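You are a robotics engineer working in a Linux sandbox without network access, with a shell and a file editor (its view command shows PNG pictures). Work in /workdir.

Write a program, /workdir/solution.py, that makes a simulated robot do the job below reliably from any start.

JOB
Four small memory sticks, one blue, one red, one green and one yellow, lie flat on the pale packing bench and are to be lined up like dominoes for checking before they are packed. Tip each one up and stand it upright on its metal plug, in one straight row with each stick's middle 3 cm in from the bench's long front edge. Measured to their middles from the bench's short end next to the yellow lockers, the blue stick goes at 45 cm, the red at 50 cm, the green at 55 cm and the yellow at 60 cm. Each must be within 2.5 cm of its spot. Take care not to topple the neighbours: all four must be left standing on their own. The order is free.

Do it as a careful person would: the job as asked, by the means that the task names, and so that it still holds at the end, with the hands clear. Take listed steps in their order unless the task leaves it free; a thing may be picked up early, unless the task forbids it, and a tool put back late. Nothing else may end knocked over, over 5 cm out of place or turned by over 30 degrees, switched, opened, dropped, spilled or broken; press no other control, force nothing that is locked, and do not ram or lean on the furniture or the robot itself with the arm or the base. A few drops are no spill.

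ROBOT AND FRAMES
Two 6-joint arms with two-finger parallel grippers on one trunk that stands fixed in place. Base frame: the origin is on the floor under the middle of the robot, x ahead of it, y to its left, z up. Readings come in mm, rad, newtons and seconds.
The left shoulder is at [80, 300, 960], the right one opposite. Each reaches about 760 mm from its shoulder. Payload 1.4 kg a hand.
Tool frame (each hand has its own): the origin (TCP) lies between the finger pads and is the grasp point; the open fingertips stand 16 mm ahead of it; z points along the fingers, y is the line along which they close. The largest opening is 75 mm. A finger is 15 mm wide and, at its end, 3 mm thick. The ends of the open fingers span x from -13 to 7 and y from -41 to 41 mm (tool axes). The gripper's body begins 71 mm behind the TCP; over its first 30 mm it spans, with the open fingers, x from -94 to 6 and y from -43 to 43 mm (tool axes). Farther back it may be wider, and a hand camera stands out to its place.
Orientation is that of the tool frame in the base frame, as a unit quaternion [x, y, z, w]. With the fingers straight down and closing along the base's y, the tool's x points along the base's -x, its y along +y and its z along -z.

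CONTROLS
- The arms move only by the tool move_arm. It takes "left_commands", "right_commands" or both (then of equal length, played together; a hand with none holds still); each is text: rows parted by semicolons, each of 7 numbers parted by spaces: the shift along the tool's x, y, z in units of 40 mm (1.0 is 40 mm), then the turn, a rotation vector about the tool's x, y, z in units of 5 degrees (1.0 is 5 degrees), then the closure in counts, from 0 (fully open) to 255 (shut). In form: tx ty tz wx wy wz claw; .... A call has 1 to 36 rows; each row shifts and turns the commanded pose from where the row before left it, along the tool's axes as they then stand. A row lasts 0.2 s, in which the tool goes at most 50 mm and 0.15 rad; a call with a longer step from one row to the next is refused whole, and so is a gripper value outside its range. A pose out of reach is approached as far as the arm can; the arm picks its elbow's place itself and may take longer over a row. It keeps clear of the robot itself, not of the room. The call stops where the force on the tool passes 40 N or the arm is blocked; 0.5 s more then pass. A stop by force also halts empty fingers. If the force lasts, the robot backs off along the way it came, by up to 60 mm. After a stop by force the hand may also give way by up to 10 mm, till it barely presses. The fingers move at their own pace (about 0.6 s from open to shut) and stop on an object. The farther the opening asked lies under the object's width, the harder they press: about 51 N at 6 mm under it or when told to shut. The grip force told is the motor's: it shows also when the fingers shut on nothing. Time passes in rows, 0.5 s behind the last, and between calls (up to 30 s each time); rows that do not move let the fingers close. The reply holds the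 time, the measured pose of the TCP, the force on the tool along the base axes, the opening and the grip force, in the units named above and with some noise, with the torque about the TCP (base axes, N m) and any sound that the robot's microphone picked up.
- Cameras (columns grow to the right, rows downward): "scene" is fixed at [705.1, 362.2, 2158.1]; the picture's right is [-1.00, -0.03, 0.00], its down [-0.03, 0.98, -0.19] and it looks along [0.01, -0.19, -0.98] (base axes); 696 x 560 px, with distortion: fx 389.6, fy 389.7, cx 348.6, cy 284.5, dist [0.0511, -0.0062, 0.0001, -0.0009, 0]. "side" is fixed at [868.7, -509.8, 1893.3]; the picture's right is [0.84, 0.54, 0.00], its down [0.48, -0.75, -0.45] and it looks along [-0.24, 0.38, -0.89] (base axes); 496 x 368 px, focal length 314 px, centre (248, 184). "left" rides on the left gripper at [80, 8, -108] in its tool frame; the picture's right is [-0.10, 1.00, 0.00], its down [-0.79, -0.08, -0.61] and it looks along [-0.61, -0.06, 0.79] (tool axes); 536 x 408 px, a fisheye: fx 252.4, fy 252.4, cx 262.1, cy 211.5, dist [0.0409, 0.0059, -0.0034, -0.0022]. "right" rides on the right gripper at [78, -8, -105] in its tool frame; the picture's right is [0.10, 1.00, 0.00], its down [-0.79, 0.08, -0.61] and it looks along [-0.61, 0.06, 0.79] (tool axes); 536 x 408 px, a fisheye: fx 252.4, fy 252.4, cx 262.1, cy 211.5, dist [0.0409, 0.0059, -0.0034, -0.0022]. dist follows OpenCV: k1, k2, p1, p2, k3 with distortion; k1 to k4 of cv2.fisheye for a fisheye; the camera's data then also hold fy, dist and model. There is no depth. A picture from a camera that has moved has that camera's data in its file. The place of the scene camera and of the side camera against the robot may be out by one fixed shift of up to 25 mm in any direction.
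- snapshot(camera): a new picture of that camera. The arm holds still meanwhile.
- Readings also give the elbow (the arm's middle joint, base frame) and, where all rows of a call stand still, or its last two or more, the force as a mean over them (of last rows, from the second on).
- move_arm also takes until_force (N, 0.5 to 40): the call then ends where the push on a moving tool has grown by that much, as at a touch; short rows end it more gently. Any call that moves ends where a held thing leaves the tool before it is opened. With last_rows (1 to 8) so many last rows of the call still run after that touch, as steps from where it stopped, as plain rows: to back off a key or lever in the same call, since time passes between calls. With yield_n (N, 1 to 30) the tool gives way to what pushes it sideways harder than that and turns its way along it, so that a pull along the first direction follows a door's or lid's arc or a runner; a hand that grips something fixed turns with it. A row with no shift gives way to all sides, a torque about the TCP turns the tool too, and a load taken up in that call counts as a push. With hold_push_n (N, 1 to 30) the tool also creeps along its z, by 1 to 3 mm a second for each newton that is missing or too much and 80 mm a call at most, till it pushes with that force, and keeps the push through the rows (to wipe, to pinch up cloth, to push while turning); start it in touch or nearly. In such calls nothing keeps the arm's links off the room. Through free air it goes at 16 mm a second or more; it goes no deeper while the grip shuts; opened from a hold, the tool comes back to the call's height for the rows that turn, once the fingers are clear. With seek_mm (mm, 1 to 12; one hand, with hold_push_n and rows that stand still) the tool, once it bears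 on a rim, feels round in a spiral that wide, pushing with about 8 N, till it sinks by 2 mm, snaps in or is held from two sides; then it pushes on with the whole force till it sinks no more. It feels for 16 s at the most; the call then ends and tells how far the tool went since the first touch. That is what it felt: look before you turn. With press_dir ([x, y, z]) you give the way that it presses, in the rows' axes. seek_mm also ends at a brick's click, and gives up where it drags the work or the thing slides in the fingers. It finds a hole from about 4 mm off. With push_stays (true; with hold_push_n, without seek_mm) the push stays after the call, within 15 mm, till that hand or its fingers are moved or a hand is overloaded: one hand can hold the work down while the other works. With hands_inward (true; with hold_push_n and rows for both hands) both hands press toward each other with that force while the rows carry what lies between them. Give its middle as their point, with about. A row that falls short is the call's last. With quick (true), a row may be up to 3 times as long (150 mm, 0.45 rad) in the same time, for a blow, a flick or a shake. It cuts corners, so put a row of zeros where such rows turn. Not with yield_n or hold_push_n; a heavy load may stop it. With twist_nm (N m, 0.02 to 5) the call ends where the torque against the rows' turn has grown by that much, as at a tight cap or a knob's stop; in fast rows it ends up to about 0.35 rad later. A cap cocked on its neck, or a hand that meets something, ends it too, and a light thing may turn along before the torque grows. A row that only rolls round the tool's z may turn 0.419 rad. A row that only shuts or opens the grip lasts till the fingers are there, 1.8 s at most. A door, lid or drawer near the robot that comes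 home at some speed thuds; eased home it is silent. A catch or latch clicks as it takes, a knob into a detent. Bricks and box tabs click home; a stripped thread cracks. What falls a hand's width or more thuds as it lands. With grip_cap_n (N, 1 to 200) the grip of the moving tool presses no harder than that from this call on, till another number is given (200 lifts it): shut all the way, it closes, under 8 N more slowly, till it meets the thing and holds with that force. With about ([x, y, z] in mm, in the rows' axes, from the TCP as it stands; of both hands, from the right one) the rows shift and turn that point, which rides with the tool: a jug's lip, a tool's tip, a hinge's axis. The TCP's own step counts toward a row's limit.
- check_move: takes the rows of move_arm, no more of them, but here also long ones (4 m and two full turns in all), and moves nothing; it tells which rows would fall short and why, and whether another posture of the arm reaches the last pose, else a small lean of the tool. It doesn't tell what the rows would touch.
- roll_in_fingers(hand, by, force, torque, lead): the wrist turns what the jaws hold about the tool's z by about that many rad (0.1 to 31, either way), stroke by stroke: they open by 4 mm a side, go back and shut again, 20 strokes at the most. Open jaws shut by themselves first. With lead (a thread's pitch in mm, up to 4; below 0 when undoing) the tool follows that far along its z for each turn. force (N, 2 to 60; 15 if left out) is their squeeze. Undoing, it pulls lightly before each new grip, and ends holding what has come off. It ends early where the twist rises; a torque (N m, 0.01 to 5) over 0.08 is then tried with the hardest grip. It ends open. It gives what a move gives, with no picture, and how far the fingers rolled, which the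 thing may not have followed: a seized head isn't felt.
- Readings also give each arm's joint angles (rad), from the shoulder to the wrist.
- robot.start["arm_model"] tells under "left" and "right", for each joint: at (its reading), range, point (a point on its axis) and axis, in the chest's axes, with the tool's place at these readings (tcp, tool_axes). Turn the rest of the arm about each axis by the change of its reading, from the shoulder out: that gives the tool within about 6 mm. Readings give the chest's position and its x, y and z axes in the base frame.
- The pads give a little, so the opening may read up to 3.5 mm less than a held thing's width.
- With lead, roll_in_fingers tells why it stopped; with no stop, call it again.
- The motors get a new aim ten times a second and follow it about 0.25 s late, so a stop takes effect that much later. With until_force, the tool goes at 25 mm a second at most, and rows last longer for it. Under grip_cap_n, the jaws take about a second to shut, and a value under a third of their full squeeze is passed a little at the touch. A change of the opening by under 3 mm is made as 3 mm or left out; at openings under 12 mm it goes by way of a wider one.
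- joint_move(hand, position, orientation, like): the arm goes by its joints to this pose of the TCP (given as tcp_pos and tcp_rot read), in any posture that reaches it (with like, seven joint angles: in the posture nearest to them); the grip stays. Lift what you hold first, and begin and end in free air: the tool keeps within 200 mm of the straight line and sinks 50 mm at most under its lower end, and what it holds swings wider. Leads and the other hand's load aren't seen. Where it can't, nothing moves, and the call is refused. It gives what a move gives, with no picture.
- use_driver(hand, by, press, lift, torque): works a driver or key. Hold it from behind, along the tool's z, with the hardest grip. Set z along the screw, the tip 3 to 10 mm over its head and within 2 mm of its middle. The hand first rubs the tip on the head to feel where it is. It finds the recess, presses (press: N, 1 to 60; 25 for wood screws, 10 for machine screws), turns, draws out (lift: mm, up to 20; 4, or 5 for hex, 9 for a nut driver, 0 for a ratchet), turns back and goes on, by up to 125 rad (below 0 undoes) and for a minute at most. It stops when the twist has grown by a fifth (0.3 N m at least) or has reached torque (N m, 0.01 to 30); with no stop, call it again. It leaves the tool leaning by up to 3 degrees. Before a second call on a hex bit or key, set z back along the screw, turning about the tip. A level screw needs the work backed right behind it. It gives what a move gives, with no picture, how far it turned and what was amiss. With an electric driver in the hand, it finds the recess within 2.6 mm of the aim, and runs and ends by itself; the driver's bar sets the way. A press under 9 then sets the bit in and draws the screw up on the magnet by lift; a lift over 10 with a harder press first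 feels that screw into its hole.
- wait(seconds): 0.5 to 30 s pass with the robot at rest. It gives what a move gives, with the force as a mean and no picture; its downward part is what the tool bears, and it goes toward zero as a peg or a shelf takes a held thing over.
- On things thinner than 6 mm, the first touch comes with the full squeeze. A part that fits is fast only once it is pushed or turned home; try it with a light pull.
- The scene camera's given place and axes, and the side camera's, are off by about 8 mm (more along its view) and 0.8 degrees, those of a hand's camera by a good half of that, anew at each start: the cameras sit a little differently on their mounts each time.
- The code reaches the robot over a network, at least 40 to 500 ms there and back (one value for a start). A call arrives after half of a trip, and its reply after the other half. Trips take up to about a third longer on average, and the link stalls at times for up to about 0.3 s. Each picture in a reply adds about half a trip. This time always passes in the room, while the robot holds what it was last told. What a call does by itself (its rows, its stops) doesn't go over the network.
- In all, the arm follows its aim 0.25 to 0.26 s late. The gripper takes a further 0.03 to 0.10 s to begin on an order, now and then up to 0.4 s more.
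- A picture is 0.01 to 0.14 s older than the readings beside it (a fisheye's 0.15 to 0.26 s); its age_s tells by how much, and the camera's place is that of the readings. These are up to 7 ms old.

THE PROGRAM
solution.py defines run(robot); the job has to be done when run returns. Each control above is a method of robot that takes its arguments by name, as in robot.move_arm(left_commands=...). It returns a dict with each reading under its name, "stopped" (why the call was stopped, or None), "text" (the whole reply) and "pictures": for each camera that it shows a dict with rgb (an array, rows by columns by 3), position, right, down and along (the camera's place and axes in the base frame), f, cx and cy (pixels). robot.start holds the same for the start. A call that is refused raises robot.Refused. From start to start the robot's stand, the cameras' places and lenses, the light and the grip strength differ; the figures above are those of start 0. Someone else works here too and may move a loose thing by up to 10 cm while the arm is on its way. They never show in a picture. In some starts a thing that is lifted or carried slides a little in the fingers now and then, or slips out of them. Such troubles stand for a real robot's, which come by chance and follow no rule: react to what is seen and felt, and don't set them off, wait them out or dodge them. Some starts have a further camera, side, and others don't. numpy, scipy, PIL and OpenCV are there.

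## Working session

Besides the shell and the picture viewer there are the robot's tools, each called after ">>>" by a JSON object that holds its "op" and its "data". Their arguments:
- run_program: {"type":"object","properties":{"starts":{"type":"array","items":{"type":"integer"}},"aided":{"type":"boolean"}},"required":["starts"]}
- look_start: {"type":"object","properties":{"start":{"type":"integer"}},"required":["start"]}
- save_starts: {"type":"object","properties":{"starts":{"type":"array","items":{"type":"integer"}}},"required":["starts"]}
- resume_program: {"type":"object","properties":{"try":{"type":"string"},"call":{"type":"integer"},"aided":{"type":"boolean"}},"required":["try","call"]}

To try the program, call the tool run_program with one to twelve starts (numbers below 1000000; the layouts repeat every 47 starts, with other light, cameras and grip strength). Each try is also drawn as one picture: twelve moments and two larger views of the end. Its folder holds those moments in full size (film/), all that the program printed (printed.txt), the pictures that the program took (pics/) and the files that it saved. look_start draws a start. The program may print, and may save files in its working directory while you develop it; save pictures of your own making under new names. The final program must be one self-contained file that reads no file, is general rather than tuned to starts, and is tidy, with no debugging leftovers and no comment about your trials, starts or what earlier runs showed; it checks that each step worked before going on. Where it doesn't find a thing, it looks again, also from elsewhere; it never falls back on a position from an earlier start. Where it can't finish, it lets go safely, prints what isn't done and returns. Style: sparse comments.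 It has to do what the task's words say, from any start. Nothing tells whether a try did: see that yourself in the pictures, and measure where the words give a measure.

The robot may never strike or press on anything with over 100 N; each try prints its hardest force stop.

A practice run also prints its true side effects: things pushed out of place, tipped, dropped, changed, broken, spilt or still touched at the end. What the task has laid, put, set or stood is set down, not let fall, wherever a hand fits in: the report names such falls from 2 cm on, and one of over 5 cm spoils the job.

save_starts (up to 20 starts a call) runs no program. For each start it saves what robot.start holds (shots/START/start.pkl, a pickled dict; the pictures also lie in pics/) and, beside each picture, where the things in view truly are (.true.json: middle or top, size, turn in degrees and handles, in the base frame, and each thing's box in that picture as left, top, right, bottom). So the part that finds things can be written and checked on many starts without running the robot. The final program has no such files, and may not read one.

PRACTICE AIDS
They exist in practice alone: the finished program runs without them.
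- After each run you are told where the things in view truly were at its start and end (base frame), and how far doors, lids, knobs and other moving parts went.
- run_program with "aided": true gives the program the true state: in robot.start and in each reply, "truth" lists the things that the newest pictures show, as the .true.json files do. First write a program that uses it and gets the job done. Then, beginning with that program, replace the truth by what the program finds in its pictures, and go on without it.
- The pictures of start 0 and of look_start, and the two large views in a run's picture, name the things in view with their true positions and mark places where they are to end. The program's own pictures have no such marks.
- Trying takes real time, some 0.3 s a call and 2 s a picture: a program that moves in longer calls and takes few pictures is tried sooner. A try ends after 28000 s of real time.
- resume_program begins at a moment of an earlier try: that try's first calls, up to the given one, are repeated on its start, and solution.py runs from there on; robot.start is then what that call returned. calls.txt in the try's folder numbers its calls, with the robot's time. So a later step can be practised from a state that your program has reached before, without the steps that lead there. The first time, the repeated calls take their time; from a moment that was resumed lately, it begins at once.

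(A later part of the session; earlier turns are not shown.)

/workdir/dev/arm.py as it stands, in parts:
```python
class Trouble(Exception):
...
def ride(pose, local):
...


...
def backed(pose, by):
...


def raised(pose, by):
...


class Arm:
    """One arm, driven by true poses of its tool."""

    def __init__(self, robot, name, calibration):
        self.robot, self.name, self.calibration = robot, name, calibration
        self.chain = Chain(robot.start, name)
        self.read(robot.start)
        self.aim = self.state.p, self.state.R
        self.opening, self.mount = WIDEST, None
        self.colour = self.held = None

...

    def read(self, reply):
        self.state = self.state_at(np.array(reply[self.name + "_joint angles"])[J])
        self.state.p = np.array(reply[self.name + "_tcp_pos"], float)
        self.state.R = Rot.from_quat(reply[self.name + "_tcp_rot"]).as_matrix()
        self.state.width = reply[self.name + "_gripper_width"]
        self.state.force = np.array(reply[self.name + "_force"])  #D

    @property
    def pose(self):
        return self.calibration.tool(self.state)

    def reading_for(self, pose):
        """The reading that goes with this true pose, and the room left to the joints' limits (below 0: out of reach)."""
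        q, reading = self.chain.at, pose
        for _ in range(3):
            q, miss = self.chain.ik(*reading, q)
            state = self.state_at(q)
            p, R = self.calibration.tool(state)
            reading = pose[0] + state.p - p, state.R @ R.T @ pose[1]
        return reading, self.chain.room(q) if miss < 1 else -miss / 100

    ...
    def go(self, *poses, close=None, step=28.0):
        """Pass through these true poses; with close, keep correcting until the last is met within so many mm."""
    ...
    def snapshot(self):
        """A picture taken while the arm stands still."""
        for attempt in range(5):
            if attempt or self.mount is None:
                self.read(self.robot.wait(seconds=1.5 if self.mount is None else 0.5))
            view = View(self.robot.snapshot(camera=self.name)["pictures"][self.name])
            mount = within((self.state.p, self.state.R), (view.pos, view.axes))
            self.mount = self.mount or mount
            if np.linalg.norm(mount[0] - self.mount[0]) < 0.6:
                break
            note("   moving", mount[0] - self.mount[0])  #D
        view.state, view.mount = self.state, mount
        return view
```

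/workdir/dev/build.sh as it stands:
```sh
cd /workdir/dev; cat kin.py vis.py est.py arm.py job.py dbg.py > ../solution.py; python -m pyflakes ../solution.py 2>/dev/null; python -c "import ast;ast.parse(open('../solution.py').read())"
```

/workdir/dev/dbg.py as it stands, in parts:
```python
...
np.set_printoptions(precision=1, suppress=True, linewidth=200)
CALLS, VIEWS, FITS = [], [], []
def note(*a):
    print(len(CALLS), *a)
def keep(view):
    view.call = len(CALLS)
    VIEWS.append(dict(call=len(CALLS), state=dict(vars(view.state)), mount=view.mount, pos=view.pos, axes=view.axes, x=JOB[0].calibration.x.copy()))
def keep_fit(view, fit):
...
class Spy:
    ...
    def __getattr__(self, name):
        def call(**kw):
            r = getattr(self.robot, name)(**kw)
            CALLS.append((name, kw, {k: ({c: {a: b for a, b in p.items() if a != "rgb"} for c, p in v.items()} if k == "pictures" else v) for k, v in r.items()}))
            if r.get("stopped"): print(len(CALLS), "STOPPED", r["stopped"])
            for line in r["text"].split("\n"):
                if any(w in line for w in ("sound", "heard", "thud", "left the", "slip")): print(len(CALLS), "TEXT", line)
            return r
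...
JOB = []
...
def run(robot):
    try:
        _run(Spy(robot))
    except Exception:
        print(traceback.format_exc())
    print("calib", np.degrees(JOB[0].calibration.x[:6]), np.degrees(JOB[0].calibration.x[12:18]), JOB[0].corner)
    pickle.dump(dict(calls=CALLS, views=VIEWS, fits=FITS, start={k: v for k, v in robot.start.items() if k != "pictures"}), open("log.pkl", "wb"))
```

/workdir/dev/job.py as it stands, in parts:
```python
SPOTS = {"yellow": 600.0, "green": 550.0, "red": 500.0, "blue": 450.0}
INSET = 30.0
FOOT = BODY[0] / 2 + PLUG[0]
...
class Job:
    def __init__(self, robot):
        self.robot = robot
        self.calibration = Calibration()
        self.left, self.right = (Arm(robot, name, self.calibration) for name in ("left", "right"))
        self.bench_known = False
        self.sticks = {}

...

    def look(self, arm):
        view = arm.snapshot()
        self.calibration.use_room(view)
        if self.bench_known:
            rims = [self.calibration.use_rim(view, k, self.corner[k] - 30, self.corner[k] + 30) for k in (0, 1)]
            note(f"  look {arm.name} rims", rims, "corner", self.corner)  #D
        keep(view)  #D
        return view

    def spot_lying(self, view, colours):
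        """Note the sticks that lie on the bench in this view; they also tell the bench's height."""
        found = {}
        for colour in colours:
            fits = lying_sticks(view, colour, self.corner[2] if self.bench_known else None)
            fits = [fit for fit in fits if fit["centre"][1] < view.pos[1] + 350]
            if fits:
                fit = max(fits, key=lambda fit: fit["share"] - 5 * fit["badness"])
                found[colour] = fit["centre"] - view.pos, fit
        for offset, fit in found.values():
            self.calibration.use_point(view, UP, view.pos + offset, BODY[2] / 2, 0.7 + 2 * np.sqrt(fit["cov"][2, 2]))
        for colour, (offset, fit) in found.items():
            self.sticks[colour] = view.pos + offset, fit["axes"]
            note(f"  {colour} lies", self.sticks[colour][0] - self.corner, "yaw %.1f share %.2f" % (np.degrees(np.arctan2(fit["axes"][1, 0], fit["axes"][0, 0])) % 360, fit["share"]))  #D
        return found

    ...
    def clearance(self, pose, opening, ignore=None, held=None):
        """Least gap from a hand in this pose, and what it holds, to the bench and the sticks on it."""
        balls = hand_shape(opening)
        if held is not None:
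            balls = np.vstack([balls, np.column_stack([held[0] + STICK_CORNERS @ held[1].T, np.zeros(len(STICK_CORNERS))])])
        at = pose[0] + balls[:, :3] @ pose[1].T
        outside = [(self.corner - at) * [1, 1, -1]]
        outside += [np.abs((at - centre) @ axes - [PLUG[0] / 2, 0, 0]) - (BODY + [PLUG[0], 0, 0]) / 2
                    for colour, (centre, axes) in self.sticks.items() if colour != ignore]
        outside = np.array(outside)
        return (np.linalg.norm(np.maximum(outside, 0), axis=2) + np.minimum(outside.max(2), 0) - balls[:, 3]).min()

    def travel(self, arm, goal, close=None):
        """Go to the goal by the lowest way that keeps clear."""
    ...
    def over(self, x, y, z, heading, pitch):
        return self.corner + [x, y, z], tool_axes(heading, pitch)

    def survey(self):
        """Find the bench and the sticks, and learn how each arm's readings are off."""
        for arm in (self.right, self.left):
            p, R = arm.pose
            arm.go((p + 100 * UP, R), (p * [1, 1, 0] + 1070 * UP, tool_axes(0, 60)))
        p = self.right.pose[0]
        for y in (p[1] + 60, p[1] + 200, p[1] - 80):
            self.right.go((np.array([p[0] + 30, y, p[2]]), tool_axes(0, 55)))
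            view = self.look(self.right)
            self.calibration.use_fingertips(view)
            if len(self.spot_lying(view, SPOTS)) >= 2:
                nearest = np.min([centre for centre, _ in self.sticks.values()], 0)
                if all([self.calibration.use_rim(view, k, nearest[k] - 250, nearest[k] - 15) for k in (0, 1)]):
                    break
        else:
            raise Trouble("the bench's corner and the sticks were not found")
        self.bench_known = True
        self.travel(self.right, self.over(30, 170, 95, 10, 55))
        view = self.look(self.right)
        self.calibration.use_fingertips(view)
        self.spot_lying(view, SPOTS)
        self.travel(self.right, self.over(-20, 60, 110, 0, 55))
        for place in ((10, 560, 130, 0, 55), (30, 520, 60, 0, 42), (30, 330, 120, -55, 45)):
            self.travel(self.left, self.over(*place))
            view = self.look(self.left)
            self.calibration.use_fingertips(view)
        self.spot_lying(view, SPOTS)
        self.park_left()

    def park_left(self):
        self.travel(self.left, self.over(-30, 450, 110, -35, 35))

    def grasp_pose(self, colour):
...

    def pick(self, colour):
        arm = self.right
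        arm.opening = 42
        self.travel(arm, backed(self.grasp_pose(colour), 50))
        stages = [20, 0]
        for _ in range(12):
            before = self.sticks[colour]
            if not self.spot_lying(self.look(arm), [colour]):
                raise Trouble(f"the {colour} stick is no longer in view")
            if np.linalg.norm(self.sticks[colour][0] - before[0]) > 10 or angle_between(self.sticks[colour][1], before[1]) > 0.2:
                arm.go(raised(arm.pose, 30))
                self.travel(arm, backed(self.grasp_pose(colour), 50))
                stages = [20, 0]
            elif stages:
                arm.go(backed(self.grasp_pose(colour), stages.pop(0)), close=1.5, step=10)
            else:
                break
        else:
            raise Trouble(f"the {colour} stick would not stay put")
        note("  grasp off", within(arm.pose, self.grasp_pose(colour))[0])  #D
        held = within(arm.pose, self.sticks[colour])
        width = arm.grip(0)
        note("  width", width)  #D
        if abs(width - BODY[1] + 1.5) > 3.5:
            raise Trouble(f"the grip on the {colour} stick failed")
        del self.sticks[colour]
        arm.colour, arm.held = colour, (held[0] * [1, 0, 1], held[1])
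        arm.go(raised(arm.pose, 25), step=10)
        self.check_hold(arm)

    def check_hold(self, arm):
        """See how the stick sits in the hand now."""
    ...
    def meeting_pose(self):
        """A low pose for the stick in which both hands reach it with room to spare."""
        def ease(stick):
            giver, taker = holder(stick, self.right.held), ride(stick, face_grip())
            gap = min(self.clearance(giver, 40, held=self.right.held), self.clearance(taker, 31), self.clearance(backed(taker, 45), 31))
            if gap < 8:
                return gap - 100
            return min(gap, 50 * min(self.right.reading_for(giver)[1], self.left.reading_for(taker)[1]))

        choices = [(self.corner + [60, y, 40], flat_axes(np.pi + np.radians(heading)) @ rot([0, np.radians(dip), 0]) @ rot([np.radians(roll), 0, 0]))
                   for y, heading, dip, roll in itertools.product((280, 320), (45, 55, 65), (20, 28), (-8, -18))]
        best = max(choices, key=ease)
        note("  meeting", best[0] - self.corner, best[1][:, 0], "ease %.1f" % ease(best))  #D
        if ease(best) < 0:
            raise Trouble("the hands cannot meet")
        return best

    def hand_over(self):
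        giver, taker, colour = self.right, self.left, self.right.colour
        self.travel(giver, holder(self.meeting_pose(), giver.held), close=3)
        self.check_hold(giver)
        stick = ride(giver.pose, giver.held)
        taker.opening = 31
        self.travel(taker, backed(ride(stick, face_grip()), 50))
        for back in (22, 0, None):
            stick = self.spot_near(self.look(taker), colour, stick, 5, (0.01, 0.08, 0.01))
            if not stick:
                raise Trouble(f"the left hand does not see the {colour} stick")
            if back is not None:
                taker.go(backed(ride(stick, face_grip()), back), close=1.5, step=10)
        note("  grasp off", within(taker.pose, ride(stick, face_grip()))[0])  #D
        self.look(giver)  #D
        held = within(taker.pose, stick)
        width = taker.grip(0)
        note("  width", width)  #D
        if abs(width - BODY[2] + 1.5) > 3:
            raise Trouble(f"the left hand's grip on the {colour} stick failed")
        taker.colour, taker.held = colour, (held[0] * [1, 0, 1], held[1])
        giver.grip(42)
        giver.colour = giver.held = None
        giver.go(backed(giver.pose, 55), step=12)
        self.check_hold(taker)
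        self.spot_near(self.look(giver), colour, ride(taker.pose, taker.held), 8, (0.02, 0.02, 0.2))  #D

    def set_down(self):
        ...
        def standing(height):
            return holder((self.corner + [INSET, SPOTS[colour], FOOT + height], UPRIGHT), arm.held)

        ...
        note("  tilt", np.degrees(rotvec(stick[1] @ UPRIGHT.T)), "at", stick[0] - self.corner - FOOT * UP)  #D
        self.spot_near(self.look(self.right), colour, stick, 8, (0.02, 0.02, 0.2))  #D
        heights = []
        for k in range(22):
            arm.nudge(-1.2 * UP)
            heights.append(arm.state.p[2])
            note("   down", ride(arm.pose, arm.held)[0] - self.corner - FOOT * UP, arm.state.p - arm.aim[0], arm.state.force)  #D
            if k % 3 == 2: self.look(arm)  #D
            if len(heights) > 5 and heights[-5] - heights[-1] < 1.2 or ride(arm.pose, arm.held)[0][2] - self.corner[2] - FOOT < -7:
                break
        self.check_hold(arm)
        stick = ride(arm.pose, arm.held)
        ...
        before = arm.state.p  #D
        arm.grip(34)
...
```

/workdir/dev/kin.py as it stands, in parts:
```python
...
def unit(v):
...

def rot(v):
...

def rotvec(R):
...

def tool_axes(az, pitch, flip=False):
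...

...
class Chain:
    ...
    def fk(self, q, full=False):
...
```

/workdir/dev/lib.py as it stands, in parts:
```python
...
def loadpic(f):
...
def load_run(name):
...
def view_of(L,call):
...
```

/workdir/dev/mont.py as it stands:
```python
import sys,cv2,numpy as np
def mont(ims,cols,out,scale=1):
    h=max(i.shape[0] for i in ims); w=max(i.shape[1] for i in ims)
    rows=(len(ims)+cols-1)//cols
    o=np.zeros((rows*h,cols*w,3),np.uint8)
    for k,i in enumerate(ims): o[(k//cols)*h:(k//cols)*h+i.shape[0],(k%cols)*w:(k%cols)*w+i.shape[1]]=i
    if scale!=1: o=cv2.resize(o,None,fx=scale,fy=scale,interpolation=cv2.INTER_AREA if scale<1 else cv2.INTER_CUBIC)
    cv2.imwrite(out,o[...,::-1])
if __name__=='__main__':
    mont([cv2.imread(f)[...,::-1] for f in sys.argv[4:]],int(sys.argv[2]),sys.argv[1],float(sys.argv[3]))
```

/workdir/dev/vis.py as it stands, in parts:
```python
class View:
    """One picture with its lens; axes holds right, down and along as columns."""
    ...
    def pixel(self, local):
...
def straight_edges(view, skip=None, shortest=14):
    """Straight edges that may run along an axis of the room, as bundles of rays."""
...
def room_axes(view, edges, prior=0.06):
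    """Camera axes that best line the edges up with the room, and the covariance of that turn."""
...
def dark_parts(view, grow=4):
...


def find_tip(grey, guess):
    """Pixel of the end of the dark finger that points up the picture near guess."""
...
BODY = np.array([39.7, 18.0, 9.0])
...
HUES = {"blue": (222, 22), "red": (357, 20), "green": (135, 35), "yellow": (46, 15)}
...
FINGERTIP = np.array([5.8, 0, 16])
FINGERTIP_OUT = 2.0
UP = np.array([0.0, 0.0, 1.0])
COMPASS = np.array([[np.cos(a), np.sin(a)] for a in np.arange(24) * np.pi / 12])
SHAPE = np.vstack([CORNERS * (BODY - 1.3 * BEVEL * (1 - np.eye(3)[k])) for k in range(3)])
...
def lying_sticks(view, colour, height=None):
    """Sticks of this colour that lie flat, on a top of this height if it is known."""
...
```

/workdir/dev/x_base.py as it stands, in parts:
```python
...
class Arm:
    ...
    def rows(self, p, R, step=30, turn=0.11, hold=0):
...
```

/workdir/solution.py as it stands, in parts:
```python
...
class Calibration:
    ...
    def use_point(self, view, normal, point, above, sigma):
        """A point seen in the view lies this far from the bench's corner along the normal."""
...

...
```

View /workdir/m1.png

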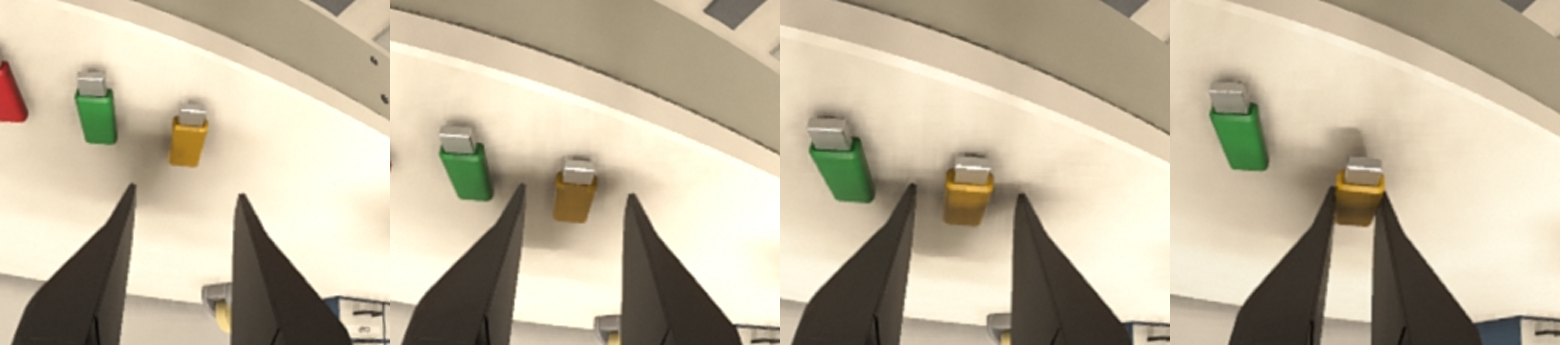

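```bash
cd /workdir/dev; cat > t10.py <<'E'
from lib import *
def true_cam(v,C0,skip=()):
    v.edges=straight_edges(v,dark_parts(v)); A,C=room_axes(v,v.edges); given=v.axes; pos0=v.pos.copy(); v.axes=A
    M=[];y=[]
    for k,c in enumerate(HUES):
        if c in skip: continue
        tr=C0+[59.8,101.1+50*k,4.5]
        F=[f for f in lying_sticks(v,c,910) if np.linalg.norm(f['centre']-tr)<40]
        if not F: continue
        rel=F[0]['centre']-v.pos; d=unit(rel); r=np.linalg.norm(rel)
        W=(np.eye(3)-np.outer(d,d))/(.002*r)+np.outer(d,d)/(.015*r); M.append(W); y.append(W@(tr-rel))
    if len(M)<3: return None
    M=np.vstack(M); y=np.concatenate(y); return np.linalg.lstsq(M,y,rcond=None)[0],A
def fit(rows):
    def sl(s,pos):
        S=np.zeros((6,15)); S[:3,:6]=np.cross(s.joint_axes,pos-s.joint_points).T; S[3:,:6]=s.joint_axes.T; S[:3,6:9]=s.R; S[3:,9:12]=s.R; S[:3,12:]=np.eye(3); return S
    M=np.vstack([sl(s,p) for s,p,e in rows]); y=np.concatenate([e for s,p,e in rows]); sg=np.tile([1]*3+[.003]*3,len(rows))
    for base in(.01,10):
        pri=np.r_[[.04]*6,[3.5]*3,[.008]*3,[base]*3]
        x=least_squares(lambda x:np.r_[(M@x-y)/sg,x/pri],np.zeros(15),loss='soft_l1').x
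        r=(y-M@x).reshape(-1,6); print('q',np.degrees(x[:6]),'m',x[6:9],'base',x[12:],'rms',r[:,:3].std(0),np.degrees(r[:,3:]).std(0))
    for (s,p,e),rr in zip(rows,r): print('   ',s.p.round(),e[:3],np.degrees(e[3:]),'res',rr[:3],np.degrees(rr[3:]),'F',s.force)
L=load_run('006'); rows=[]
for c in L['V']:
    v=view_of(L,c)
    if v.state.name!='right': continue
    p,R=ride((v.state.p,v.state.R),v.mount); t=true_cam(v,L['C0'],('yellow',) if c>37 else ())
    if t: rows.append((v.state,p,np.r_[t[0]-p,rotvec(t[1]@R.T)]))
fit(rows)
for st in (6,2):
    L=pickle.load(open(f'../runs/005_start{st}/log.pkl','rb')); s=L[0][1]; ch=Chain(s,'right'); rows=[]
    T={t['name']:t for t in s['truth']}; b=T['packing bench top']['top']; C0=np.array([b[0]-300,b[1]-600,910.])
    for t,r in L[:13]:
        if t!='right': continue
        v=View(r['pictures'][t]); q=np.array(r['right_joint angles'])[J]; _,_,pts,axs=ch.fk(q,True); p,R=v.pos.copy(),v.axes.copy()
        stt=SimpleNamespace(p=np.array(r['right_tcp_pos']),R=Rot.from_quat(r['right_tcp_rot']).as_matrix(),joint_axes=axs,joint_points=pts,force=np.array(r['right_force']))
        t=true_cam(v,C0)
        if t: rows.append((stt,p,np.r_[t[0]-p,rotvec(t[1]@R.T)]))
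    fit(rows)
E
python t10.py
```

```text
q [ 0.31 -0.35  0.01 -0.75  0.05 -0.29] m [ 13.96  -2.3  -14.13] base [-0. -0.  0.] rms [0.73 0.82 0.99] [0.13 0.1  0.17]
q [-0.32  0.05 -0.8  -0.59 -0.26 -0.72] m [10.05  0.4  -3.68] base [-11.38  -1.44   5.88] rms [0.68 1.08 0.66] [0.13 0.09 0.17]
    [ 427. -239. 1068.] [-18.09  -2.56   6.14] [ 0.22 -1.16  0.4 ] res [-0.18  0.46  0.28] [ 0.23  0.04 -0.03] F [-0.4  0.4  0. ]
    [ 506. -229. 1000.] [-16.92  -3.68   6.03] [-0.03 -1.3   0.58] res [0.08 1.46 0.02] [ 0.01 -0.02  0.14] F [-5.5 -1.3 -2.7]
    [ 497. -176.  963.] [-16.98  -7.27   6.78] [ 0.12 -1.29  0.25] res [-0.92 -0.86  0.48] [-0.03  0.01 -0.2 ] F [-7.7 -2.4 -2.8]
    [ 504. -164.  969.] [-14.58  -8.26   7.48] [ 0.36 -1.52  0.78] res [ 1.54 -1.93  1.24] [ 0.19 -0.23  0.33] F [2.8 0.1 3.3]
    [ 516. -158.  934.] [-15.94  -6.8    5.66] [ 0.06 -1.21  0.29] res [-0.07 -0.52 -0.68] [-0.13  0.06 -0.15] F [ 0.  -1.4 -2. ]
    [ 534. -152.  923.] [-15.86  -6.28   5.88] [ 0.14 -1.3   0.43] res [-0.13  0.03 -0.28] [-0.03 -0.02 -0.01] F [ 0.2 -0.2  1.5]
    [ 532. -153.  940.] [-15.95  -5.35   5.46] [ 0.05 -1.24  0.48] res [ 0.06  1.02 -0.8 ] [-0.13  0.04  0.04] F [-0.6 -0.2 -1.2]
q [ 1.   -2.9   3.04 -4.56  1.16 -1.44] m [ 7.04  4.23 -3.89] base [-0.  0. -0.] rms [0.71 2.82 3.55] [0.18 0.12 0.13]
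q [ 0.23 -0.04  0.24 -4.66  1.05 -2.1 ] m [-1.04  1.59 -1.67] base [-21.21   3.66   1.69] rms [0.34 0.63 0.55] [0.1  0.08 0.13]
    [ 477. -300. 1062.] [-7.02  1.19 -1.67] [-1.72 -4.42  1.64] res [ 0.61  0.22 -0.28] [ 0.28 -0.18 -0.07] F [-8.8 -1.9 -7.7]
    [ 498. -201. 1034.] [-7.12  3.89 -0.33] [-1.16 -4.8   1.29] res [ 0.01 -0.29 -0.26] [-0.01 -0.09 -0.23] F [ 1.5 -0.6  3. ]
    [ 530. -298.  975.] [-6.37  1.91  1.73] [-2.34 -4.89  1.53] res [0.03 1.09 0.71] [-0.05 -0.08 -0.01] F [0.7 0.5 1.5]
    [ 530. -149.  974.] [-7.11  4.19 -0.53] [-0.76 -4.96  1.48] res [-0.01 -1.3  -0.71] [-0.01 -0.03 -0.04] F [-1.  -1.2 -0.8]
    [ 532. -201.  977.] [-6.97  3.77  4.12] [-1.57 -5.08  0.9 ] res [-0.04  0.26  0.46] [ 0.   -0.04 -0.05] F [6.6 2.9 2. ]
    [ 480. -101. 1010.] [-9.64  8.87  1.17] [-0.04 -3.78  1.31] res [-0.24  0.32 -0.75] [-0.1   0.05  0.04] F [-4.3 -4.1 -2.9]
    [ 498. -250. 1000.] [-4.95  1.58  4.95] [-2.12 -5.46  1.28] res [0.07 0.29 0.88] [-0.04  0.07  0.01] F [-8.1  1.7 -3.7]
    [ 483. -200. 1017.] [-8.69  2.07  1.96] [-1.51 -4.62  1.43] res [-0.23 -0.84  0.75] [0.02 0.05 0.28] F [ 2.1 -1.8 -0.3]
    [ 482. -200. 1022.] [-7.43  5.34  4.39] [-0.96 -4.73  1.02] res [ 0.68 -0.57 -0.15] [ 0.02  0.12 -0.1 ] F [-0.9 -1.2 -0.2]
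    [ 441. -200. 1060.] [-9.1   5.78  5.4 ] [-1.1  -4.32  0.54] res [-0.34  0.36 -0.1 ] [-0.12  0.05  0.02] F [2.6 1.5 0.5]
    [ 528. -199.  970.] [-7.15  4.15  0.18] [-1.22 -5.    1.7 ] res [-0.48  0.14 -0.3 ] [ 0.02 -0.04  0.18] F [-9.7 -1.8 -3.5]
q [ 0.09 -0.35  0.59 -0.36 -0.28 -1.68] m [-1.08  1.09 -2.59] base [-0.  0. -0.] rms [0.3  0.6  0.72] [0.15 0.1  0.13]
q [-0.25  0.01  0.47 -0.64 -0.36 -1.98] m [-2.02  0.36 -1.82] base [-3.78  2.37  1.68] rms [0.33 0.58 0.48] [0.12 0.09 0.13]
    [ 478. -250. 1061.] [-1.06 -2.25  2.4 ] [-0.29 -0.17  1.63] res [0.6  0.24 0.11] [ 0.24 -0.14 -0.11] F [-7.8 -1.1 -6.1]
    [ 498. -150. 1036.] [-1.25 -2.24  2.8 ] [-0.55 -0.37  1.35] res [-0.57 -0.24  0.5 ] [ 0.14 -0.11 -0.33] F [-5.5 -2.2 -3.2]
    [ 531. -249.  978.] [-0.32 -1.45  2.21] [-0.58 -0.61  1.59] res [0.44 0.63 0.13] [ 0.08 -0.07 -0.08] F [1.1 0.5 1.5]
    [ 530. -101.  974.] [ 0.01 -2.73  1.91] [-0.75 -0.4   1.67] res [ 0.21 -0.84 -0.23] [-0.13  0.05 -0.01] F [-7.6 -4.  -4. ]
    [ 531. -150.  978.] [-1.47 -1.67  1.9 ] [-1.21 -0.56  1.48] res [-0.02  0.6  -0.57] [-0.16  0.05  0.03] F [5.3 2.6 0.3]
    [ 479.  -51. 1013.] [-2.81 -1.45  1.86] [-1.06  0.28  1.54] res [-0.14  0.45 -0.79] [-0.11 -0.07  0.07] F [-6.1 -7.3 -3.4]
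    [ 499. -199. 1004.] [-0.11 -0.63  3.27] [-0.6  -1.23  1.46] res [-0.21  0.33  1.02] [ 0.   -0.14 -0.04] F [-2.9  0.1 -2. ]
    [ 480. -149. 1014.] [-3.31 -4.02  1.45] [-0.94 -0.28  1.64] res [-0.13 -0.92  0.13] [0.04 0.05 0.11] F [-1.9 -2.2 -3.9]
    [ 480. -151. 1023.] [-0.32 -1.11  3.27] [-0.96 -0.22  1.44] res [ 0.26 -0.82  0.08] [ 0.01  0.11 -0.1 ] F [-1.6 -0.8  1.7]
    [ 441. -149. 1058.] [-3.22 -2.18  2.72] [-1.51 -0.02  1.26] res [-0.31 -0.22  0.1 ] [-0.12  0.08  0.06] F [3.2 1.3 1.5]
    [ 529. -149.  971.] [-0.58 -1.46  1.73] [-0.66 -0.47  1.84] res [-0.13  0.48 -0.38] [-0.03  0.01  0.16] F [-8.9 -2.9 -3.7]
```

```bash
cd /workdir/dev; cat > est.py <<'E'


class Calibration:
    """Turns an arm's readings into poses in the bench's frame: x in from the front edge, y along from the lockers' end,
    z up from the top. Unknowns: six joint offsets, the camera's shift and turn on its mount, and the arm's place."""

    def __init__(self):
        self.spread = np.array([0.035] * 6 + [3.5] * 3 + [0.008] * 3 + [3000.0] * 3)
        self.prior, self.x = np.zeros((2, 15))
        self.slopes, self.values = np.zeros((0, 15)), np.zeros(0)

    def start_from(self, other):
        self.prior[12:] = self.x[12:] = other.x[12:]
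        self.spread[12:] = 25

    def add(self, slopes, misses, sigma):
        self.values = np.r_[self.values, (misses + slopes @ self.x) / sigma]
        self.slopes = np.vstack([self.slopes, slopes / np.reshape(sigma, (-1, 1))])
        for soft in (1000, 20, 8, 4, 2, 2, 2):
            weighted = self.slopes.T / (1 + ((self.values - self.slopes @ self.x) / soft)**2)
            self.x = np.linalg.solve(weighted @ self.slopes + np.diag(self.spread**-2), weighted @ self.values + self.prior / self.spread**2)

    @staticmethod
    def slopes_at(state):
        """How the hand's camera shifts and turns with each unknown."""
        shift, turn = np.zeros((2, 3, 15))
        shift[:, :6] = np.cross(state.joint_axes, state.p + state.R @ CAMERA - state.joint_points).T
        turn[:, :6] = state.joint_axes.T
        shift[:, 6:9] = turn[:, 9:12] = state.R
        shift[:, 12:] = np.eye(3)
        return shift, turn

    def tool(self, state):
        return (state.p + self.x[:6] @ np.cross(state.joint_axes, state.p - state.joint_points) + self.x[12:],
                rot(self.x[:6] @ state.joint_axes) @ state.R)

    def place(self, view):
        view.pos, view.axes = ride(self.tool(view.state), (view.mount[0] + self.x[6:9], rot(self.x[9:12]) @ view.mount[1]))

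    def use_room(self, view):
        self.place(view)
        view.edges = straight_edges(view, dark_parts(view))
        if len(view.edges) >= 6:
            axes, cov = room_axes(view, view.edges)
            variance, ways = np.linalg.eigh(cov)
            self.add(ways.T @ self.slopes_at(view.state)[1], ways.T @ rotvec(axes @ view.axes.T), np.sqrt(variance + 0.003**2))
            self.place(view)

    def use_fingertips(self, view):
        grey = view.rgb.astype(np.float32).mean(2)
        tips = FINGERTIP + np.outer([-1, 1], [0, view.state.width / 2 + FINGERTIP_OUT, 0])

        def pixels(mount):
            return view.pixel((tips - view.mount[0] - mount[:3]) @ rot(mount[3:]) @ view.mount[1]).ravel()

        seen = [find_tip(grey, guess) for guess in pixels(self.x[6:12]).reshape(2, 2)]
        if any(s is None for s in seen):
            return False
        for sigma in (3.0, 0.4):
            mount, slopes = self.x[6:12], np.zeros((4, 15))
            slopes[:, 6:12] = np.column_stack([(pixels(mount + h) - pixels(mount)) / 1e-4 for h in np.eye(6) * 1e-4])
            self.add(slopes, np.ravel(seen) - pixels(mount), np.full(4, sigma))
        self.place(view)
        return True

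    def use_camera_place(self, view, normal, distance, sigma):
        """The camera was this far from the bench's corner along the normal."""
        self.add(normal @ self.slopes_at(view.state)[0], distance - normal @ view.pos, sigma)
        self.place(view)

    def use_rim(self, view, across, low, high):
        """Find the bench top's front (across=0) or end (across=1): the innermost long edge between low and high."""
        found = []
        for edge in view.edges:
            way = view.axes @ edge["rays"].mean(0)
            if edge["axis"] == 1 - across and edge.get("fits") and way[2] < -0.1:
                point = view.pos - way * view.pos[2] / way[2]
                if low < point[across] < high and np.linalg.norm(point - view.pos) < 600:
                    found.append((np.arctan2(way[across], -way[2]), edge["count"]))
        for angle, _ in sorted(found, reverse=True):
            same = np.array([f for f in found if abs(f[0] - angle) < 0.012])
            if same[:, 1].sum() >= 40:
                angle = np.average(same[:, 0], weights=same[:, 1])
                normal = np.cos(angle) * np.eye(3)[across] + np.sin(angle) * UP
                self.use_camera_place(view, normal, 0, 0.7 + 0.003 * view.pos[2] / np.cos(angle))
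                return True
        return False
E
python - <<'E'
s=open('vis.py').read()
s=s.replace("FINGERTIP_OUT = 2.0\n","FINGERTIP_OUT = 2.0\nCAMERA = np.array([80.0, 0, -108])\n")
open('vis.py','w').write(s)
s=open('arm.py').read()
s=s.replace("""    def __init__(self, robot, name, calibration):
        self.robot, self.name, self.calibration = robot, name, calibration""","""    def __init__(self, robot, name):
        self.robot, self.name, self.calibration = robot, name, Calibration()""")
s=s.replace("""        q, reading = self.chain.at, pose
        for _ in range(3):""","""        q, reading = self.chain.at, (pose[0] - self.calibration.x[12:], pose[1])
        for _ in range(3):""")
s=s.replace("""        for attempt in range(5):
            if attempt or self.mount is None:""","""        usual = self.mount
        for attempt in range(5):
            if attempt or self.mount is None:""")
s=s.replace("""            self.mount = self.mount or mount
            if np.linalg.norm(mount[0] - self.mount[0]) < 0.6:
                break
            note("   moving", mount[0] - self.mount[0])  #D
""","""            if usual is None or np.linalg.norm(mount[0] - usual[0]) < 0.7:
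                break
            note("   moving", mount[0] - usual[0])  #D
            usual = mount if attempt else usual
        self.mount = mount
""")
open('arm.py','w').write(s)
s=open('job.py').read()
s=s.replace("""        self.calibration = Calibration()
        self.left, self.right = (Arm(robot, name, self.calibration) for name in ("left", "right"))""","""        self.left, self.right = Arm(robot, "left"), Arm(robot, "right")""")
s=s.replace('''    @property
    def corner(self):
        return self.calibration.corner

''','')
s=s.replace("""        self.calibration.use_room(view)
        if self.bench_known:
            rims = [self.calibration.use_rim(view, k, self.corner[k] - 30, self.corner[k] + 30) for k in (0, 1)]
            note(f"  look {arm.name} rims", rims, "corner", self.corner)  #D
        keep(view)  #D""","""        view.calibration = arm.calibration
        arm.calibration.use_room(view)
        if self.bench_known:
            before = view.pos  #D
            rims = [arm.calibration.use_rim(view, k, -doubt, doubt) for k in (0, 1)]
            note(f"  look {arm.name} rims", rims, "moved", view.pos - before)  #D
        keep(view)  #D""").replace("def look(self, arm):","def look(self, arm, doubt=20):")
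s=s.replace("self.corner[2] if self.bench_known else None","0 if self.bench_known else None")
s=s.replace("""self.calibration.use_point(view, UP, view.pos + offset, BODY[2] / 2, 0.7 + 2 * np.sqrt(fit["cov"][2, 2]))""","""view.calibration.use_camera_place(view, UP, BODY[2] / 2 - offset[2], 0.5 + 1.5 * np.sqrt(fit["cov"][2, 2]))""")
s=s.replace(" - self.corner[2]","").replace(" - self.corner","").replace("(self.corner - at) * [1, 1, -1]","at * [-1, -1, 1]")
s=s.replace("self.corner + [x, y, z]","np.array([x, y, z], float)").replace("self.corner + [60, y, 40]","np.array([60.0, y, 40])").replace("self.corner + [INSET, SPOTS[colour], FOOT + height]","np.array([INSET, SPOTS[colour], FOOT + height])")
a=s.index("        p = self.right.pose[0]\n        for y in"); b=s.index("    def park_left")
s=s[:a]+'''        arm, p = self.right, self.right.state.p
        for y in (p[1] + 60, p[1] + 200, p[1] - 80):
            arm.go((np.array([p[0] + 30, y, p[2]]) + arm.calibration.x[12:], tool_axes(0, 55)))
            view = self.look(arm)
            arm.calibration.use_fingertips(view)
            if len(self.spot_lying(view, SPOTS)) >= 2:
                nearest = np.min([centre for centre, _ in self.sticks.values()], 0)
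                if all([arm.calibration.use_rim(view, k, nearest[k] - 250, nearest[k] - 15) for k in (0, 1)]):
                    break
        else:
            raise Trouble("the bench's corner and the sticks were not found")
        self.bench_known = True
        self.spot_lying(view, SPOTS)
        self.travel(arm, self.over(30, 170, 95, 10, 55))
        view = self.look(arm)
        arm.calibration.use_fingertips(view)
        self.spot_lying(view, SPOTS)
        self.travel(arm, self.over(-20, 60, 110, 0, 55))
        arm = self.left
        arm.calibration.start_from(self.right.calibration)
        for place, doubt in (((0, 560, 160, 0, 55), 70), ((30, 330, 130, -55, 45), 70), ((30, 520, 70, 0, 42), 30)):
            self.travel(arm, self.over(*place))
            view = self.look(arm, doubt)
            arm.calibration.use_fingertips(view)
            if place[1] < 400:
                self.spot_lying(view, SPOTS)
        self.park_left()

'''+s[b:]
s=s.replace("""            if np.linalg.norm(self.sticks[colour][0] - before[0]) > 10 or""","""            if np.linalg.norm(self.sticks[colour][0] - before[0]) > (25 if len(stages) == 2 else 8) or""")
s=s.replace("""                arm.go(backed(self.grasp_pose(colour), stages.pop(0)), close=1.5, step=10)""","""                arm.go(raised(self.grasp_pose(colour), stages.pop(0)), close=1.5, step=10)""").replace("stages = [20, 0]","stages = [14, 0]")
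s=s.replace("""        arm.go(raised(arm.pose, 25), step=10)
        self.check_hold(arm)
""","""        arm.go(raised(arm.pose, 25), step=10)
""").replace("""        self.check_hold(giver)
""","""        self.look(giver)
""")
open('job.py','w').write(s)
s=open('dbg.py').read()
s=s.replace("x=JOB[0].calibration.x.copy()","x=view.calibration.x.copy()")
s=s.replace("""    print("calib", np.degrees(JOB[0].calibration.x[:6]), np.degrees(JOB[0].calibration.x[12:18]), JOB[0].corner)""","""    for a in (JOB[0].right, JOB[0].left):
        c = a.calibration
        print("calib", np.degrees(c.x[:6]), c.x[6:9], c.x[12:], "res", np.percentile(np.abs(np.r_[0, c.values - c.slopes @ c.x]), [50, 80, 95, 100]))""")
s=s.replace("""    print(len(CALLS), *a)""","""    print(len(CALLS), *a, file=OUT)""").replace("CALLS, VIEWS, FITS = [], [], []","CALLS, VIEWS, FITS = [], [], []\nOUT = open('notes.txt', 'w', buffering=1)")
s=s.replace('print(len(CALLS), "STOPPED", r["stopped"])','print(len(CALLS), "STOPPED", r["stopped"]); note("STOPPED", r["stopped"])').replace('print(len(CALLS), "TEXT", line)','print(len(CALLS), "TEXT", line); note("TEXT", line)')
s=s.replace("print(traceback.format_exc())","print(traceback.format_exc()[-420:]); note(traceback.format_exc())").replace('print("calib"','note("calib"')
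open('dbg.py','w').write(s)
E
sh build.sh
```

```text
(no output)
```

>>> {"op": "run_program", "data": {"starts": [0], "aided": true}}

```text
start 0: the program ran to its end; ended at 41 s after 25 calls; force stops 0; side effects: none; picture: runs/007_start0/film.png
truly, at the start (base frame, mm): yellow memory stick middle [534.0, -151.0, 914.0], turned 110.0 degrees; packing bench top top [780.0, 200.0, 910.0], turned 90.0 degrees; green memory stick middle [534.0, -201.0, 914.0], turned 110.0 degrees; red memory stick middle [534.0, -251.0, 914.0], turned 110.0 degrees; blue memory stick middle [534.0, -301.0, 914.0], turned 110.0 degrees; marker pen middle [600.0, 450.0, 919.0], turned 90.0 degrees; packing list middle [650.0, 650.0, 910.0], its own corners [[761.0, 585.0, 910.0], [748.0, 733.0, 910.0], [539.0, 715.0, 911.0], [552.0, 567.0, 911.0]], 100% lying open
truly, at the end (base frame, mm): yellow memory stick middle [534.0, -151.0, 914.0], turned 110.0 degrees; packing bench top top [780.0, 200.0, 910.0], turned 90.0 degrees; green memory stick middle [534.0, -201.0, 914.0], turned 110.0 degrees; red memory stick middle [534.0, -251.0, 914.0], turned 110.0 degrees; blue memory stick middle [534.0, -301.0, 914.0], turned 110.0 degrees; marker pen middle [600.0, 450.0, 919.0], turned 90.0 degrees
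ot).run()
    ~~~~~~~~~~~~~~^^
  File "solution.py", line 932, in run
    self.pick(colour)
    ~~~~~~~~~^^^^^^^^
  File "solution.py", line 813, in pick
    self.travel(arm, backed(self.grasp_pose(colour), 50))
                            ~~~~~~~~~~~~~~~^^^^^^^^
  File "solution.py", line 800, in grasp_pose
    raise Trouble(f"the {colour} stick is out of reach")
<run_path>.Trouble: the yellow stick is out of reach
```

```bash
cd /workdir; cat runs/007_start0/notes.txt | head -70
```

```text
1    right go [ 397.6 -298.5 1068.6] miss [ 1.   1.1 -1.4] [-0.1  0.8  0.2] tries 0
2    left go [ 398.3  301.2 1068.6] miss [ 0.6  0.  -1.4] [ 0.1  0.8 -0.1] tries 0
3    right go [ 424.4 -239.6 1067.8] miss [-3.2 -1.1 -0.8] [0.3 0.6 0.1] tries 0
5   yellow lies [ 541.9 -149.2    6.8] yaw 200.2 share 1.00
5   green lies [ 545.8 -197.8    4. ] yaw 199.7 share 1.00
5   red lies [ 546.  -247.9    4. ] yaw 199.9 share 1.00
5   blue lies [ 546.6 -298.1    3.5] yaw 199.7 share 1.00
5   yellow lies [ 59.3 248.6   6.8] yaw 200.2 share 1.00
5   green lies [ 63.2 200.    4. ] yaw 199.7 share 1.00
5   red lies [ 63.4 150.    4. ] yaw 199.9 share 1.00
5   blue lies [64.  99.7  3.5] yaw 199.7 share 1.00
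5   travel right way 0 needed 15
6    right go [ 27.8 171.1  95.4] miss [-2.2  1.1  0.4] [-0.2  0.2 -0.2] tries 0
7   look right rims [True, True] moved [-1.5 -0.3 -0.8]
7   yellow lies [ 60.  247.7   5.5] yaw 199.7 share 1.00
7   green lies [ 61.5 198.7   5.1] yaw 199.8 share 1.00
7   red lies [ 62.5 149.    4.2] yaw 199.9 share 1.00
7   blue lies [62.7 99.   3.9] yaw 199.9 share 1.00
7   travel right way 0 needed 15
8    right go [-16.4  60.5 108.4] miss [ 3.6  0.5 -1.6] [-0.1 -0.3  0.1] tries 0
8   travel left way 0 needed 15
9    left go [ -0.2 561.7 162.5] miss [-0.2  1.7  2.5] [-0.1 -0.2 -0.3] tries 0
11   look left rims [True, False] moved [8.5 0.3 4.5]
11   travel left way 0 needed 15
12    left go [ 30.8 331.2 135. ] miss [0.8 1.2 5. ] [-0.4 -0.3  0.6] tries 0
13   look left rims [True, True] moved [  9.3   1.6 -13.8]
13   yellow lies [ 57.9 253.4   6.5] yaw 199.9 share 0.95
13   green lies [ 61.  198.3   3. ] yaw 200.3 share 1.00
13   red lies [ 60.3 148.    3.2] yaw 200.0 share 1.00
13   blue lies [61.6 92.2  1.1] yaw 199.5 share 1.00
13   travel left way 0 needed 15
14    left go [ 29.9 517.6  65.3] miss [-0.  -2.4 -4.7] [ 0.2  0.9 -0.3] tries 0
15   look left rims [True, False] moved [1.2 0.3 0.9]
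15   travel left way 0 needed 15
16    left go [-28.8 450.6 103.4] miss [ 1.2  0.5 -6.6] [0.5 0.7 0.7] tries 0
16 == yellow
16   travel right way 0 needed 15
17    right go [ 15.3 236.7  62.8] miss [-2.1 -2.   0.7] [ 0.1 -0.2 -0.2] tries 0
18   look right rims [True, True] moved [ 0.4 -0.7  0.4]
18   yellow lies [ 65.2 252.7   3. ] yaw 200.2 share 1.00
21    right go [ 50.7 247.1  30.2] miss [1.1 0.1 0. ] [ 0.  -0.2  0.1] tries 2
22   look right rims [True, True] moved [-1.6  0.4 -0.6]
22   yellow lies [ 61.6 251.2   4.4] yaw 200.4 share 0.93
23    right go [ 46.8 246.4  18.3] miss [0.8 0.9 0.7] [-0.   0.2 -0.2] tries 1
24   look right rims [True, True] moved [-1.1  0.  -0.1]
24   yellow lies [ 60.2 250.9   4.4] yaw 21.0 share 0.98
25    right go [ 45.2 246.7  42.2] miss [-0.4  0.2 -5.9] [-0.2  0.7 -0. ] tries 0
25 Traceback (most recent call last):
  File "solution.py", line 972, in run
    _run(Spy(robot))
    ~~~~^^^^^^^^^^^^
  File "solution.py", line 938, in run
    Job(robot).run()
    ~~~~~~~~~~~~~~^^
  File "solution.py", line 932, in run
    self.pick(colour)
    ~~~~~~~~~^^^^^^^^
  File "solution.py", line 813, in pick
    self.travel(arm, backed(self.grasp_pose(colour), 50))
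                            ~~~~~~~~~~~~~~~^^^^^^^^
  File "solution.py", line 800, in grasp_pose
    raise Trouble(f"the {colour} stick is out of reach")
<run_path>.Trouble: the yellow stick is out of reach

25 calib [ 0.7  0.4  0.2 -1.9  0.2  0.3] [  9.3  -1.9 -11. ] [-488.1  393.2 -903.8] res [0.1 0.6 0.9 1.7]
25 calib [-0.2  0.5 -0.4  0.9 -1.9  0.5] [-0.7 -2.1  6.7] [-475.9  406.9 -913. ] res [0.2 0.5 1.2 3.1]
```

```bash
cd /workdir/dev; cat > t11.py <<'E'
from lib import *
exec(open('t10.py').read().split('def fit(')[0].replace('from lib import *',''))
def all_views():
    for n in ('006','007'):
        L=load_run(n)
        for c,f in L['file'].items(): yield n,c,View(loadpic(f)),L['C0'],('yellow',) if n=='006' and c>37 else ()
    for st in (6,2):
        L=pickle.load(open(f'../runs/005_start{st}/log.pkl','rb')); s=L[0][1]
        T={t['name']:t for t in s['truth']}; b=T['packing bench top']['top']; C0=np.array([b[0]-300,b[1]-600,910.])
        for i,(t,r) in enumerate(L):
            if t in('right','left'): yield st,i,View(r['pictures'][t]),C0,('green',) if st==2 and i>10 else ()
if __name__=='__main__':
  for n,c,v,C0,skip in all_views():
    t=true_cam(v,C0,skip)
    if not t: continue
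    pos=t[0]-C0; o=[]
    for e in v.edges:
        way=v.axes@e['rays'].mean(0)
        if e['axis']==1 and e.get('fits') and way[2]<-.1:
            a=np.arctan2(way[0],-way[2]); d=-(np.cos(a)*pos[0]+np.sin(a)*pos[2])
            if abs(d)<8: o.append((round(-d,1),e['count']))
    if np.linalg.norm(pos-[60,175,0])<260: print(n,c,pos.round(),'elev %.0f'%np.degrees(np.arctan2(pos[2],-pos[0])),' '.join(f'{a}x{b}' for a,b in sorted(o)))
E
python t11.py
```

```text
006 7 [-110.  140.  141.] elev 52 -1.6x539
006 20 [-110.  169.  111.] elev 45 -1.9x489
006 23 [-102.  180.  116.] elev 49 -1.9x493 -0.9x46
006 30 [-90. 188.  82.] elev 42 -2.2x509 0.7x27 0.8x17
006 37 [-73. 194.  68.] elev 43 -2.0x537 0.9x16 0.9x20 0.9x24 0.9x29 0.9x113
006 40 [-75. 195.  87.] elev 49 -2.0x538 -1.7x16 -0.1x15 1.1x24
006 42 [-75. 194.  87.] elev 49 -1.9x543 -1.7x17 -0.0x14 1.1x17
006 44 [-75. 194.  87.] elev 49 -1.8x539 -1.6x23 -0.2x14 1.1x18
006 46 [-75. 195.  87.] elev 49 -1.8x537 -1.4x17 0.4x14
006 48 [-75. 195.  87.] elev 50 -1.8x539 -1.3x22 0.6x15 0.8x18 1.1x16
007 7 [-109.  140.  140.] elev 52 -1.6x548
007 18 [-111.  182.  115.] elev 46 -1.9x484 1.1x19
007 22 [-75. 192.  81.] elev 47 -1.9x537 -1.7x24 0.7x24 1.0x18
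007 24 [-77. 192.  71.] elev 42 -2.1x530 0.7x18 0.8x18 0.8x20 0.8x27 0.8x54
6 2 [-108.  175.  178.] elev 59 -8.0x456 -1.2x590
6 3 [-70.  55. 120.] elev 60 -7.5x512 -1.2x515
6 4 [-69. 205. 116.] elev 59 -7.8x489 -1.4x504
6 5 [-77. 151.  92.] elev 50 -1.8x458
6 7 [-74.  53. 127.] elev 60 -7.6x353 -7.1x24 -1.3x342
6 8 [-135.  212.  145.] elev 47 -1.7x519 1.5x16 1.5x43
6 9 [-115.  138.  156.] elev 54 -1.4x432 1.9x25 1.9x36
6 12 [-71. 153. 114.] elev 58 -8.0x508 -1.4x528
2 2 [-104.  169.  181.] elev 60 -7.7x577 -2.3x21 -1.4x541
2 3 [-63.  50. 122.] elev 63 -6.7x510 -1.2x477
2 4 [-63. 196. 118.] elev 62 -7.7x34 -7.2x507 -1.6x462
2 5 [-72. 146.  91.] elev 52 -2.0x450
2 7 [-68.  52. 128.] elev 62 -7.0x395 -1.4x304
2 8 [-131.  206.  142.] elev 47 -1.9x519
2 9 [-110.  131.  156.] elev 55 -1.7x408 1.9x58
2 12 [-64. 148. 116.] elev 61 -7.3x41 -7.3x512 -1.4x503
```

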